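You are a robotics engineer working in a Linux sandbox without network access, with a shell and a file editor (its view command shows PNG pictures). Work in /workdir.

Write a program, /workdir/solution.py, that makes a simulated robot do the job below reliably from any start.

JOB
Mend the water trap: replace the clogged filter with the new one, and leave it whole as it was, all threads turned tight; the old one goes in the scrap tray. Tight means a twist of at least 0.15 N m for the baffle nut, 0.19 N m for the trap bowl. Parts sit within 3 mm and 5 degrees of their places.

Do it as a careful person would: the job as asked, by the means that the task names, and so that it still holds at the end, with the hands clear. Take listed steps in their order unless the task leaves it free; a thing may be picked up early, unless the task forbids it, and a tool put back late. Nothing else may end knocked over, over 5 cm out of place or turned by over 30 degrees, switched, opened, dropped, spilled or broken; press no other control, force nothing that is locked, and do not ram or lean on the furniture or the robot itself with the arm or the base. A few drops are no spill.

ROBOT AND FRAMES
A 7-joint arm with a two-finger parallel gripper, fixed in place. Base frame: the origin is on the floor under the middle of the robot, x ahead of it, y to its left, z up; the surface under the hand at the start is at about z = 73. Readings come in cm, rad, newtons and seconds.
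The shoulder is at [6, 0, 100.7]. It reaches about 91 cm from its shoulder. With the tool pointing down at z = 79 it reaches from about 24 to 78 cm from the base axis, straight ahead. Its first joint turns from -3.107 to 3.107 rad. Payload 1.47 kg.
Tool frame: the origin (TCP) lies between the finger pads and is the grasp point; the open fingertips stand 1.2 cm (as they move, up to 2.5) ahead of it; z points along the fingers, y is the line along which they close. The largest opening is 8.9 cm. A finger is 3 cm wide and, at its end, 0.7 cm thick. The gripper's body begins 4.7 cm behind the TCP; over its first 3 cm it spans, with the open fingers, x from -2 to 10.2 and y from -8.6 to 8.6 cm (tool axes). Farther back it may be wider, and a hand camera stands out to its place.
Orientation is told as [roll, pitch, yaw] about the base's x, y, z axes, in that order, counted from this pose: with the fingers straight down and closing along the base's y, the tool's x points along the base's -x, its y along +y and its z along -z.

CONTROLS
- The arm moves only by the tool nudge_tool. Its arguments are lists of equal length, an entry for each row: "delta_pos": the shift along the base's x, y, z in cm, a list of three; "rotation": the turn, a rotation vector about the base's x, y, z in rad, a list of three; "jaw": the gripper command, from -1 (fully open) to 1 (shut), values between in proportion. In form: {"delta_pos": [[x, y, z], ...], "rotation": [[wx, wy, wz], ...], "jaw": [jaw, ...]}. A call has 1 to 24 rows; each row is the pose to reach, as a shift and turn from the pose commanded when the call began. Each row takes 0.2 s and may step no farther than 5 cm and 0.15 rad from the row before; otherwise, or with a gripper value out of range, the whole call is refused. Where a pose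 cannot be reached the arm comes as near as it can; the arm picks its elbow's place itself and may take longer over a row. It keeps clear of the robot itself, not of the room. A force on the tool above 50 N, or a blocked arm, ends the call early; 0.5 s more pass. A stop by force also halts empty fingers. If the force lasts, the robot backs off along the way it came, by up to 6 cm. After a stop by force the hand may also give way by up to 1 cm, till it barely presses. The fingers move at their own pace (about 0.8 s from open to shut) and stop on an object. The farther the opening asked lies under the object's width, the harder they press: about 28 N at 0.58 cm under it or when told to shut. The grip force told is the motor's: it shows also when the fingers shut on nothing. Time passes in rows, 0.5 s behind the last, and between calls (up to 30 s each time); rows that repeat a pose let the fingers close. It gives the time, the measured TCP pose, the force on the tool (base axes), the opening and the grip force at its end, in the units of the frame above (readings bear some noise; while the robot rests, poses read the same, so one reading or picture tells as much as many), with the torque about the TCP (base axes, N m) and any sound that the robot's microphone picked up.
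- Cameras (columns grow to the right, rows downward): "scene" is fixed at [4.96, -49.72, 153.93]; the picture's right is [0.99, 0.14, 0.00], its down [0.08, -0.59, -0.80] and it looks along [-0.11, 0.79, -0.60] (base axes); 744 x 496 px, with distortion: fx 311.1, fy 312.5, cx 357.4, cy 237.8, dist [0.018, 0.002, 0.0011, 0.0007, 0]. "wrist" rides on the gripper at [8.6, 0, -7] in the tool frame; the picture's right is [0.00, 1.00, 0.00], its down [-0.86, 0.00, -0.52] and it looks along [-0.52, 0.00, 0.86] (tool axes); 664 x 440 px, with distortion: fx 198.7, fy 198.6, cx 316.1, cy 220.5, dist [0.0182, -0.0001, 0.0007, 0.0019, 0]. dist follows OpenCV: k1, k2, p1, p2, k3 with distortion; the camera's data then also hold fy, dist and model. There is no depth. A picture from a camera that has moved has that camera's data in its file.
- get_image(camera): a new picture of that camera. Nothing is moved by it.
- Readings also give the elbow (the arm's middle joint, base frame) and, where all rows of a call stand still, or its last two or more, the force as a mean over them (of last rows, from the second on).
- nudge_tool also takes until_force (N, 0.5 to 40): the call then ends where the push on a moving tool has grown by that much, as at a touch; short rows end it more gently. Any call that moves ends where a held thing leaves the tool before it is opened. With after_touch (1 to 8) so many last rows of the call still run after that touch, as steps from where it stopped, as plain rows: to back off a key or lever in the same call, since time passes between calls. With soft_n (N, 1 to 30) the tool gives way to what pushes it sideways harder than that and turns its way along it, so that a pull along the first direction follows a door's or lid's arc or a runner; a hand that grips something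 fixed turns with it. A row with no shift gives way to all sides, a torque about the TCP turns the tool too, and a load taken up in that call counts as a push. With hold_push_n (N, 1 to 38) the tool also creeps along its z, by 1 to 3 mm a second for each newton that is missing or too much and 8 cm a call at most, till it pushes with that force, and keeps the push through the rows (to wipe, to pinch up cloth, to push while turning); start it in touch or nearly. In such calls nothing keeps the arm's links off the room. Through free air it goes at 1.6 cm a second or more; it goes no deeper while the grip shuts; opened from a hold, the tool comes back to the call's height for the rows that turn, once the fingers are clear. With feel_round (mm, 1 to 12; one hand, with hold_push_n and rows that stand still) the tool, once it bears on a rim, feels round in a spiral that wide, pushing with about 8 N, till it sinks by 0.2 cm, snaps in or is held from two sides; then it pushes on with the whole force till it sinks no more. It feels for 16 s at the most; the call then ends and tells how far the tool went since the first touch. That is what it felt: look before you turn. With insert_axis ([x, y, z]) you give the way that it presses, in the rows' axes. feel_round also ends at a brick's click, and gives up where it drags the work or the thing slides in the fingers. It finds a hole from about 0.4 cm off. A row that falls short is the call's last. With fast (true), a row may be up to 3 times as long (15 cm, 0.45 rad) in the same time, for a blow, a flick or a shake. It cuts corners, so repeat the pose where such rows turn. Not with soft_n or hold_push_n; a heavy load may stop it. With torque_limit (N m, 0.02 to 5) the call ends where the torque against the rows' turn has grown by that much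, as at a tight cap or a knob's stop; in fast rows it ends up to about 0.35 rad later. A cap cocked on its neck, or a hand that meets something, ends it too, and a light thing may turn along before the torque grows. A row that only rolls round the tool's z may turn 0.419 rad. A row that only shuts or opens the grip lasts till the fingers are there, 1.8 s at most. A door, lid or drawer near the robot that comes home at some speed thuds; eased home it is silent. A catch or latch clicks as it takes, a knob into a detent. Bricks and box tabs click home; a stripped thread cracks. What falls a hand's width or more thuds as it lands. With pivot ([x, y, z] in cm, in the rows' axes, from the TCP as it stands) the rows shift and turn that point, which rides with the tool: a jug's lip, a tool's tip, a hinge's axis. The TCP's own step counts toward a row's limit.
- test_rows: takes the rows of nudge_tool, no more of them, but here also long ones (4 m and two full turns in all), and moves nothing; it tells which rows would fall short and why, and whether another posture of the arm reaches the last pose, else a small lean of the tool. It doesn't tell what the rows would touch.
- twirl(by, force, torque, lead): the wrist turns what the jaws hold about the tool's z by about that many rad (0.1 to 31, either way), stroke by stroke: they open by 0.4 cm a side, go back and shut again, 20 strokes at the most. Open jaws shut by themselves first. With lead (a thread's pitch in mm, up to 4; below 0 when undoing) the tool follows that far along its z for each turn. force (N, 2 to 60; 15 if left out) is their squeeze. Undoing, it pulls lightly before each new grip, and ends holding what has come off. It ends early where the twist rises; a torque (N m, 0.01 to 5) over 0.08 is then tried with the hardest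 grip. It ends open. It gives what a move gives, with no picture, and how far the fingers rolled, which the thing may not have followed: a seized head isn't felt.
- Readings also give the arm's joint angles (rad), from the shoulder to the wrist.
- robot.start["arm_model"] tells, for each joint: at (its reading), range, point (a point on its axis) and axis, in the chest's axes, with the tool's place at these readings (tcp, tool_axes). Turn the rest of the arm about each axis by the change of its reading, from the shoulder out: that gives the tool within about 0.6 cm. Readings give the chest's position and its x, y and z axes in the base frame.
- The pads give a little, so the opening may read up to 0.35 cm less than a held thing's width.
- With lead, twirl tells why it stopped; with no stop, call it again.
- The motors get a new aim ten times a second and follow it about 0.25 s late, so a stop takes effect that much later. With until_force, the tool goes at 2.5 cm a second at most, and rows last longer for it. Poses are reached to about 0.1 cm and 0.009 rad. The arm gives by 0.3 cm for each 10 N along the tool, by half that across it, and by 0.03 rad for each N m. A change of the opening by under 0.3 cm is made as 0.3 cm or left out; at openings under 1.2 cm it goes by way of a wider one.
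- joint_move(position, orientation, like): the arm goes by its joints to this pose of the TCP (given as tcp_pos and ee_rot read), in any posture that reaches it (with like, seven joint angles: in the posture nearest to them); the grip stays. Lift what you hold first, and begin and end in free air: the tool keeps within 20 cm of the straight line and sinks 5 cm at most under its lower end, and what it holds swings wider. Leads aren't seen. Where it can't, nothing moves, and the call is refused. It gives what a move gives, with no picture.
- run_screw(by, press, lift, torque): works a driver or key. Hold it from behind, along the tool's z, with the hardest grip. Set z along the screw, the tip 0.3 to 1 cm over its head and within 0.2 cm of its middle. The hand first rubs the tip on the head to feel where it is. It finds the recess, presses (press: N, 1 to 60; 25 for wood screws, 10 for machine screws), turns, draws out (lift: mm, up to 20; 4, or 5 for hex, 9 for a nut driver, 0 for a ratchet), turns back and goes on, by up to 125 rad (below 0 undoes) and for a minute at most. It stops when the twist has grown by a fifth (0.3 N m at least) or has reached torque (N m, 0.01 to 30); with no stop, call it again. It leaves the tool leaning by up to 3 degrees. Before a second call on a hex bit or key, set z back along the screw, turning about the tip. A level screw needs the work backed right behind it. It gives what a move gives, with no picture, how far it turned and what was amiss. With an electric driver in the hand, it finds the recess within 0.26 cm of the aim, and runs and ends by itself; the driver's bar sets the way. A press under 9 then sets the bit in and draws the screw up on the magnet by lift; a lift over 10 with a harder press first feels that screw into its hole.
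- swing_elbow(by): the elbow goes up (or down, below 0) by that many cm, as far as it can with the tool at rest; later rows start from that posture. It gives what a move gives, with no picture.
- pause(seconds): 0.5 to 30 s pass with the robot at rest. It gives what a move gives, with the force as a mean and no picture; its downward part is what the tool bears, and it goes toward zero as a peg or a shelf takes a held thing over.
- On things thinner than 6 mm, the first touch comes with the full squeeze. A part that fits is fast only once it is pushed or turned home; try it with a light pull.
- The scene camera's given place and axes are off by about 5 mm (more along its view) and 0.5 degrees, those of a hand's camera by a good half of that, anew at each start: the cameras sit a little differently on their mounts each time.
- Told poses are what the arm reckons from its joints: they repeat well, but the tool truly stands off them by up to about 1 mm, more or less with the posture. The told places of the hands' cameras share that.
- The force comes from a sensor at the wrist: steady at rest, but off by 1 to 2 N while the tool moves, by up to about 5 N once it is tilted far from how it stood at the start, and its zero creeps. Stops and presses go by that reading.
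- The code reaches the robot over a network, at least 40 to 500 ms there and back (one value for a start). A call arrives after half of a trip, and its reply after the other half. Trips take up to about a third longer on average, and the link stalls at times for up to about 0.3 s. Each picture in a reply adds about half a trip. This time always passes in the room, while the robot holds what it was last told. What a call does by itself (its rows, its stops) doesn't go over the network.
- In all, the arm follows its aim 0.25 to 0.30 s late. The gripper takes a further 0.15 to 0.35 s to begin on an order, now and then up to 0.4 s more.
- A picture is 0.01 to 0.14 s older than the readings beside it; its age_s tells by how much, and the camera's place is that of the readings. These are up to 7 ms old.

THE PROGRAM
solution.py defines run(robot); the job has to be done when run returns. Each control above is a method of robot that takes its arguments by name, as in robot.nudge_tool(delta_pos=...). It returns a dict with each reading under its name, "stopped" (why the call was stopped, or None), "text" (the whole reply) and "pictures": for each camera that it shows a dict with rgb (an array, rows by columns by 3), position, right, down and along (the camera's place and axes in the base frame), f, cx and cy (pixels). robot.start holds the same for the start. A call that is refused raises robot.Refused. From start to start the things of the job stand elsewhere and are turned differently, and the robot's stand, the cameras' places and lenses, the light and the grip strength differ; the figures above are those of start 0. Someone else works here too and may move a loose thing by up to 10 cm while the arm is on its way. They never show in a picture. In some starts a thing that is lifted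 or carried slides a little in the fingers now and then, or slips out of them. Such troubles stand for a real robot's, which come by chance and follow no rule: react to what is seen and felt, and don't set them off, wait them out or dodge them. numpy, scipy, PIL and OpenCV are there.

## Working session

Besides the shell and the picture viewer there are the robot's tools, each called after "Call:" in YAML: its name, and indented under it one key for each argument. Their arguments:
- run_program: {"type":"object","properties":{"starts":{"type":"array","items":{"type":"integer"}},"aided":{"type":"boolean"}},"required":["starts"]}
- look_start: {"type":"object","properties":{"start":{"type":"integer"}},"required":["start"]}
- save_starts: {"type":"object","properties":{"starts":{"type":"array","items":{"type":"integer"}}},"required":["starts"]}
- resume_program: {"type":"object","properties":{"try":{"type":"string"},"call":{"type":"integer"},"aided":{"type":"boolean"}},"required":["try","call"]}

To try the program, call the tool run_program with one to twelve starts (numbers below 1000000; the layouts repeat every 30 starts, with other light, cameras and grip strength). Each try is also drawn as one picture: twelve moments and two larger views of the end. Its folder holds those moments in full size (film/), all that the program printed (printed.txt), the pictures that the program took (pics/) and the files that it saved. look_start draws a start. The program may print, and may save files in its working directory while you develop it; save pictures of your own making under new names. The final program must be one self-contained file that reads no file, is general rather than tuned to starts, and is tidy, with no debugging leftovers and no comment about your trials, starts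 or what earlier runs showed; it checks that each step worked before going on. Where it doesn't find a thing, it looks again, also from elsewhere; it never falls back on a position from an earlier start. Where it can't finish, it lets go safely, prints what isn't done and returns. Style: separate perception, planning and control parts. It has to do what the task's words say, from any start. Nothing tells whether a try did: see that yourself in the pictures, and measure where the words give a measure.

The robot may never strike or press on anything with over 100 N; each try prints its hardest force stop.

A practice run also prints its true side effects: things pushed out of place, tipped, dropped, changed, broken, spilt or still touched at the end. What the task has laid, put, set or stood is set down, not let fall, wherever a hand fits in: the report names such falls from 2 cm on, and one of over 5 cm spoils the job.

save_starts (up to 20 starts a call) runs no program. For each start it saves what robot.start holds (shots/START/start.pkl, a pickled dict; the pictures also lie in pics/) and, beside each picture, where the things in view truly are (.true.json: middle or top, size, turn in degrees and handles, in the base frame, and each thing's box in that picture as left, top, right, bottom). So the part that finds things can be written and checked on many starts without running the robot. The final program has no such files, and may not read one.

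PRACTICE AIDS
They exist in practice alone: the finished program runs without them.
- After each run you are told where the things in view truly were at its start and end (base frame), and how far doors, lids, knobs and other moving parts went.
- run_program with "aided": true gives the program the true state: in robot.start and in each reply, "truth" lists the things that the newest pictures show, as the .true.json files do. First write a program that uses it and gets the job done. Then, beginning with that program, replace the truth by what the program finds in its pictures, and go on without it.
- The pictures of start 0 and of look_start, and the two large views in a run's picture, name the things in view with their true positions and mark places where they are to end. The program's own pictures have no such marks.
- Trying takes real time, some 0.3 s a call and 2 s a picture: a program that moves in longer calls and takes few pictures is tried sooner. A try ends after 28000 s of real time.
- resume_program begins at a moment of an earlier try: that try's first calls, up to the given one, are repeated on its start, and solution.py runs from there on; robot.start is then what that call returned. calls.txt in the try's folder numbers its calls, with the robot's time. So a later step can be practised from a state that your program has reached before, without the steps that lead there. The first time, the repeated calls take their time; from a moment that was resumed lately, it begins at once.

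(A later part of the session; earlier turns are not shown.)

```bash
cd /workdir; cat > dev/p1.py <<'E'
import numpy as np, pickle
from scipy.spatial.transform import Rotation as Rot
R0=np.diag([-1.,1,-1])
def J(w): return float(np.clip(1-2*w/8.9,-1,1))
KNOWN=('clock','tcp','ee_','ft_','moment','opening','gripper_','elbow','chest','joint','mean f','stopped in')
class Lost(Exception): pass
class Arm:
    def __init__(s,robot):
        s.r=robot; s.jaw=-1.; s.yaw=0.; s.T={}; s.held=None; s.off=None; s.n=0; s.take(robot.start)
    def take(s,l):
        s.last=l; s.p=np.array(l['tcp_pos']); s.R=Rot.from_euler('xyz',l['ee_rot'])
        s.yaw+=(l['ee_rot'][2]-s.yaw+np.pi)%(2*np.pi)-np.pi
        ex=[x for x in l['text'].split('\n') if not x.startswith(KNOWN)]
        if ex or (l['stopped'] and 'as much as' not in l['stopped'] and 'torque grew' not in l['stopped']): print('  !',l['clock'],l['stopped'],ex)
        s.watch(l); return l
    def watch(s,l):
        for t in l.get('truth',[]):
            if 'centre' not in t: continue
            n=t['name']; c=np.array(t['centre']); o=s.T.get(n); s.T[n]=t
            if n==s.held:
                off=s.R.inv().apply(c-s.p)
                if s.off is None or np.linalg.norm(off-s.off)>0.2 or abs(t['tilt']-o['tilt'])>1:
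                    print('  in hand',s.last['clock'],n,np.round(off,2),'tilt',t['tilt'],'tcp',s.p,'open',s.last['opening'],s.last['gripper_force']); s.off=off
            elif o is not None and np.linalg.norm(c-o['centre'])>0.25: print('  MOVED',s.last['clock'],n,o['centre'],'->',t['centre'],o['yaw'],t['yaw'],t['tilt'],'tcp',s.p)
    def send(s,rows,**kw):
        return s.take(s.r.nudge_tool(delta_pos=[list(map(float,r[0])) for r in rows],rotation=[list(map(float,r[1])) for r in rows],jaw=[float(r[2]) for r in rows],**kw))
    def go(s,p,yaw=None,w=None,step=3.5,**kw):
        yaw=s.yaw if yaw is None else yaw
        if w is not None: s.jaw=J(w)
        for k in range(5):
            d=np.array(p,float)-s.p; dy=yaw-s.yaw
            lean=(Rot.from_euler('z',s.yaw)*s.R.inv()).as_rotvec()
            n=int(np.ceil(max(np.linalg.norm(d)/step,abs(dy)/0.13,0.5)))
            fr=[(i+1)/n for i in range(n)]
            if 'until_force' not in kw: fr=fr[:-1]+[1-0.25/n,1]
            done=len(fr)<=22; fr=fr[:22]
            l=s.send([(d*f,(Rot.from_euler('z',dy*f)*Rot.from_rotvec(lean*f)).as_rotvec(),s.jaw) for f in fr],**kw)
            if done or l['stopped']: return l
    def fine(s,p,yaw=None):
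        for k in range(3):
            if np.linalg.norm(s.p-p)<0.04: break
            s.go(p,yaw)
    def grip(s,w):
        s.jaw=J(w); return s.send([((0,0,0),(0,0,0),s.jaw)]*2)
    def shift(s,d,hold=2,**kw): return s.send([(d,(0,0,0),s.jaw)]*(1+hold),**kw)
    def pic(s,name,cam='wrist'):
        r=s.r.get_image(camera=cam); s.watch(r); s.n+=1
        pickle.dump(dict(pic=r['pictures'][cam],truth=r.get('truth'),last={k:v for k,v in s.last.items() if k not in('pictures','truth')}),open(f'{s.n:03d}_{name}.pkl','wb'))
    def F(s): return np.array(s.last.get('mean force',s.last['ft_force']))
    def say(s,tag):
        l=s.last; print(tag,l['clock'],l['tcp_pos'],round(s.yaw,2),'F',s.F(),'M',l['moment'][2],l['opening'],l['gripper_force'],(l['stopped'] or '')[:50])
    def hold(s,n): s.held=n; s.off=None
ST=3*np.pi/4
def roll(a,ang,dz,extra=(),step=0.4,**kw):
    n=int(np.ceil(abs(ang)/step)); rows=[((0,0,dz*(i+1)/n),(0,0,ang*(i+1)/n),a.jaw) for i in range(n)]
    rows+=[((0,0,dz+e),(0,0,ang),a.jaw) for e in extra]
    y=a.yaw; l=a.send(rows,**kw); return l
def regrip(a,p,yaw,w,dz=0):
    d=(0,0,dz); dy=yaw-a.yaw; n=max(1,int(np.ceil(abs(dy)/0.4)))
    rows=[(d,(0,0,0),1),(d,(0,0,0),J(w))]+[(d,(0,0,dy*(i+1)/n),J(w)) for i in range(n)]
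    a.jaw=J(w); a.send(rows); a.go(p,yaw); a.grip(0)
def undo(a,name,c,z,y0,w,pitch):
    tot=0
    for k in range(25):
        if k==0: a.go([*c,z],y0,w); a.fine([*c,z],y0); a.pic(name+'_around'); a.grip(0); a.pic(name+'_seated'); a.say('grip '+name)
        else: regrip(a,[*c,z+tot*pitch/6.283],y0,w,-0.35)
        roll(a,ST,ST*pitch/6.283,(0.35,)*4); tot+=ST
        if a.F()[2]>-2: a.say(f'off after {k+1}'); return tot
    raise Lost('stuck')
def doup(a,name,c,y1,w,pitch,torque,expect):
    tot=0; z=a.p[2]; a.shift((0,0,-0.2),0)
    for k in range(30):
        if k: regrip(a,[*c,z-tot*pitch/6.283],y1,w,0.0 if k>1 else -0.35)
        slow=tot>expect-2*ST
        y=a.yaw
        l=roll(a,-ST,-ST*pitch/6.283+(0.2 if k==0 else 0),(0.35,)*4 if k==0 else (),step=0.12 if slow else 0.4,torque_limit=0.16); tot+=y-a.yaw
        if k==0: a.say('engaged?')
        if l['stopped']:
            a.say(f'stop {tot:.2f} of {expect:.2f}')
            for j in range(14):
                roll(a,-0.04,0,(0,)); m=[a.last['moment'][2]]+[a.take(a.r.pause(seconds=0.5))['moment'][2] for _ in range(2)]; tot+=0.04
                print('    ',m,a.last['opening'])
                if np.mean(m)>torque: print('tight',tot,a.T[name]); return
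                if j>3 and np.mean(m)<0.08: break
    raise Lost('never tight')
def check(a,name):
    if a.last['opening']<1: a.pic('lost'); a.pic('lostscene','scene'); print('LOST',name,a.T.get(name)); a.take(a.r.pause(seconds=3)); a.pic('lost2'); print(a.T.get(name)); raise Lost(name)
def carry(a,name,xy,z,yaw):
    a.go([*a.p[:2],z],step=2); check(a,name); a.pic(name+'_lifted'); a.go([*xy,z],yaw); check(a,name)
def setdown(a,name,z,w):
    a.go([*a.p[:2],z+2.0]); a.pic(name+'_low'); check(a,name); a.go([*a.p[:2],z-0.6],step=0.3,until_force=3); a.say('set '+name); a.hold(None); a.grip(w); a.go(a.p+[0,0,10]); a.pic(name+'_parked')
def pick(a,name,h,w,yaw,z):
    for k in range(3):
        c=np.array(a.T[name]['centre']); a.go([*c[:2],z],yaw,w); a.pic(name+'_find')
        if np.linalg.norm(c-a.T[name]['centre'])<0.3: break
    t=a.T[name]; c=np.array(t['centre']); a.go([*c[:2],73+h+4]); a.pic(name+'_near'); a.go([*c[:2],73+h]); a.fine([*c[:2],73+h]); a.pic(name+'_between'); a.grip(0); a.hold(name); a.say('picked '+name); a.pic(name+'_gripped'); check(a,name)
def job(a):
    c=np.array(a.T['trap bowl']['centre'][:2]); az=np.arctan2(c[1],c[0]-6); u=np.array([np.cos(az),np.sin(az)]); v=np.array([-u[1],u[0]])
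    y0=az-0.6-ST; y1=az-0.6; ym=az-np.pi/2
    a.take(a.r.joint_move(position=[45,float(c[1]),106],orientation=[0,0,float(y1)],like=[float(az),0,0,1.8,0,1.3,-2.5])); a.pic('survey'); a.pic('surveyscene','scene')
    top=c-2.5*u
    for y in (y1,ym,y0): a.go([*top,91.5],y); a.pic('cal')
    a.go([*c,90],ym); a.grip(5.1); a.go([*c,87.5]); a.fine([*c,87.5]); a.pic('rim'); a.go([*c,86],step=0.1,until_force=2); a.say('rim'); a.go([*c,88]); a.grip(7.2)
    a.go([*c,83.4]); a.fine([*c,83.4]); a.pic('guard_around'); a.grip(0); a.say('guard'); a.pic('guard_seated'); a.hold('bowl guard')
    for k in range(14):
        a.shift([*(-0.1*u),0.25],1); a.say('  pull')
        if k>1 and a.F()[2]>-3: break
    a.go([*c,91.3],step=2); a.go([*(c-1.3*u),95.2],step=2)
    pg=c+16*v-14*u; pb=c+16*v-29*u; pn=c-31*u+v*0
    pn=c+30*v-22*u
    carry(a,'bowl guard',pg,95.2,ym); setdown(a,'bowl guard',79,7.2)
    a.go([*a.p[:2],91.5]); a.go([*c,91.5],y0,6.2); a.pic('bowl_top')
    tb=undo(a,'trap bowl',c,83.6,y0,6.2,0.2); a.hold('trap bowl')
    carry(a,'trap bowl',pb,91.5,ym); setdown(a,'trap bowl',78.6,6.4)
    a.go([*a.p[:2],90]); a.go([*c,90],y1,3.9); a.pic('nut_top'); a.go([*c,88],y0); a.pic('nut_top')
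    yn=y0+((np.radians(22.5)-y0+np.pi/8)%(np.pi/4)-np.pi/8)
    tn=undo(a,'baffle nut',c,85.45,yn,3.9,0.1); a.hold('baffle nut')
    carry(a,'baffle nut',pn,90,yn+ST); setdown(a,'baffle nut',75.85,4.2)
    a.go([*a.p[:2],90]); a.go([*c,90],ym,4.2); a.pic('old_top'); a.go([*c,83.1]); a.fine([*c,83.1]); a.grip(0); a.pic('old_seated'); a.hold('clogged filter')
    carry(a,'clogged filter',c-17*u,89,y1); a.pic('tray'); a.pic('trayscene','scene')
    t=a.T['scrap tray']['centre']; a.go([*t[:2],89]); setdown(a,'clogged filter',77.3,4.2)
    a.go([*a.p[:2],89]); pick(a,'new filter',3.9,4.2,az-0.45,89)
    carry(a,'new filter',c,88.5,ym); a.fine([*c,88.5]); a.pic('new_over'); print(a.T['new filter'])
    e=c-a.T['new filter']['centre'][:2]; a.go([*(c+e),88.5]); a.go([*(c+e),82.5],step=0.3,until_force=4); a.say('filter in'); print(a.T['new filter']); a.hold(None); a.grip(4.2); a.go([*c,90]); a.pic('new_seated')
    pick(a,'baffle nut',2.87,4.2,yn+ST,90)
    carry(a,'baffle nut',c,89,yn+ST); a.go([*c,87.5]); a.fine([*c,87.5]); a.pic('nut_over'); print(a.T['baffle nut'])
    a.go([*c,85],step=0.15,until_force=3); a.say('nut on'); a.hold(None)
    doup(a,'baffle nut',c,yn+ST,3.9,0.1,0.25,tn); a.grip(4.2); a.go([*c,91]); a.pic('nut_done')
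    pick(a,'trap bowl',5.6,6.4,y1,91)
    carry(a,'trap bowl',c,91.3,y1); a.fine([*c,91.3]); a.pic('bowl_over'); print(a.T['trap bowl'])
    a.go([*c,83],step=0.4,until_force=3); a.say('bowl on'); a.hold(None)
    doup(a,'trap bowl',c,y1,6.2,0.2,0.28,tb); a.grip(6.4); a.go([*c,91.5]); a.pic('bowl_done')
    pick(a,'bowl guard',6.0,7.2,ym,91.5)
    carry(a,'bowl guard',c-1.3*u,95.2,ym); a.pic('guard_over'); a.go([*c,92],step=0.5,until_force=5); a.go([*c,82.5],step=0.45,until_force=5); a.say('guard on'); a.hold(None)
    a.grip(7.2); a.go([*c,88.5]); a.grip(5.1); a.go([*c,86],step=0.15,until_force=2); a.say('rim')
    for k in range(14):
        a.shift([*(0.06*u),-0.3],1); a.say('  press')
        if 'snap' in a.last['text'] or a.F()[2]>40: break
    a.go([*c,87.6]); a.grip(7); a.go([*c,91]); a.pic('done'); a.go([*(c-12*u),96])
def run(robot):
    a=Arm(robot)
    try: job(a); print('DONE')
    except Lost as e: print('FAILED',e)
E
cp dev/p1.py solution.py
```

```text
(no output)
```

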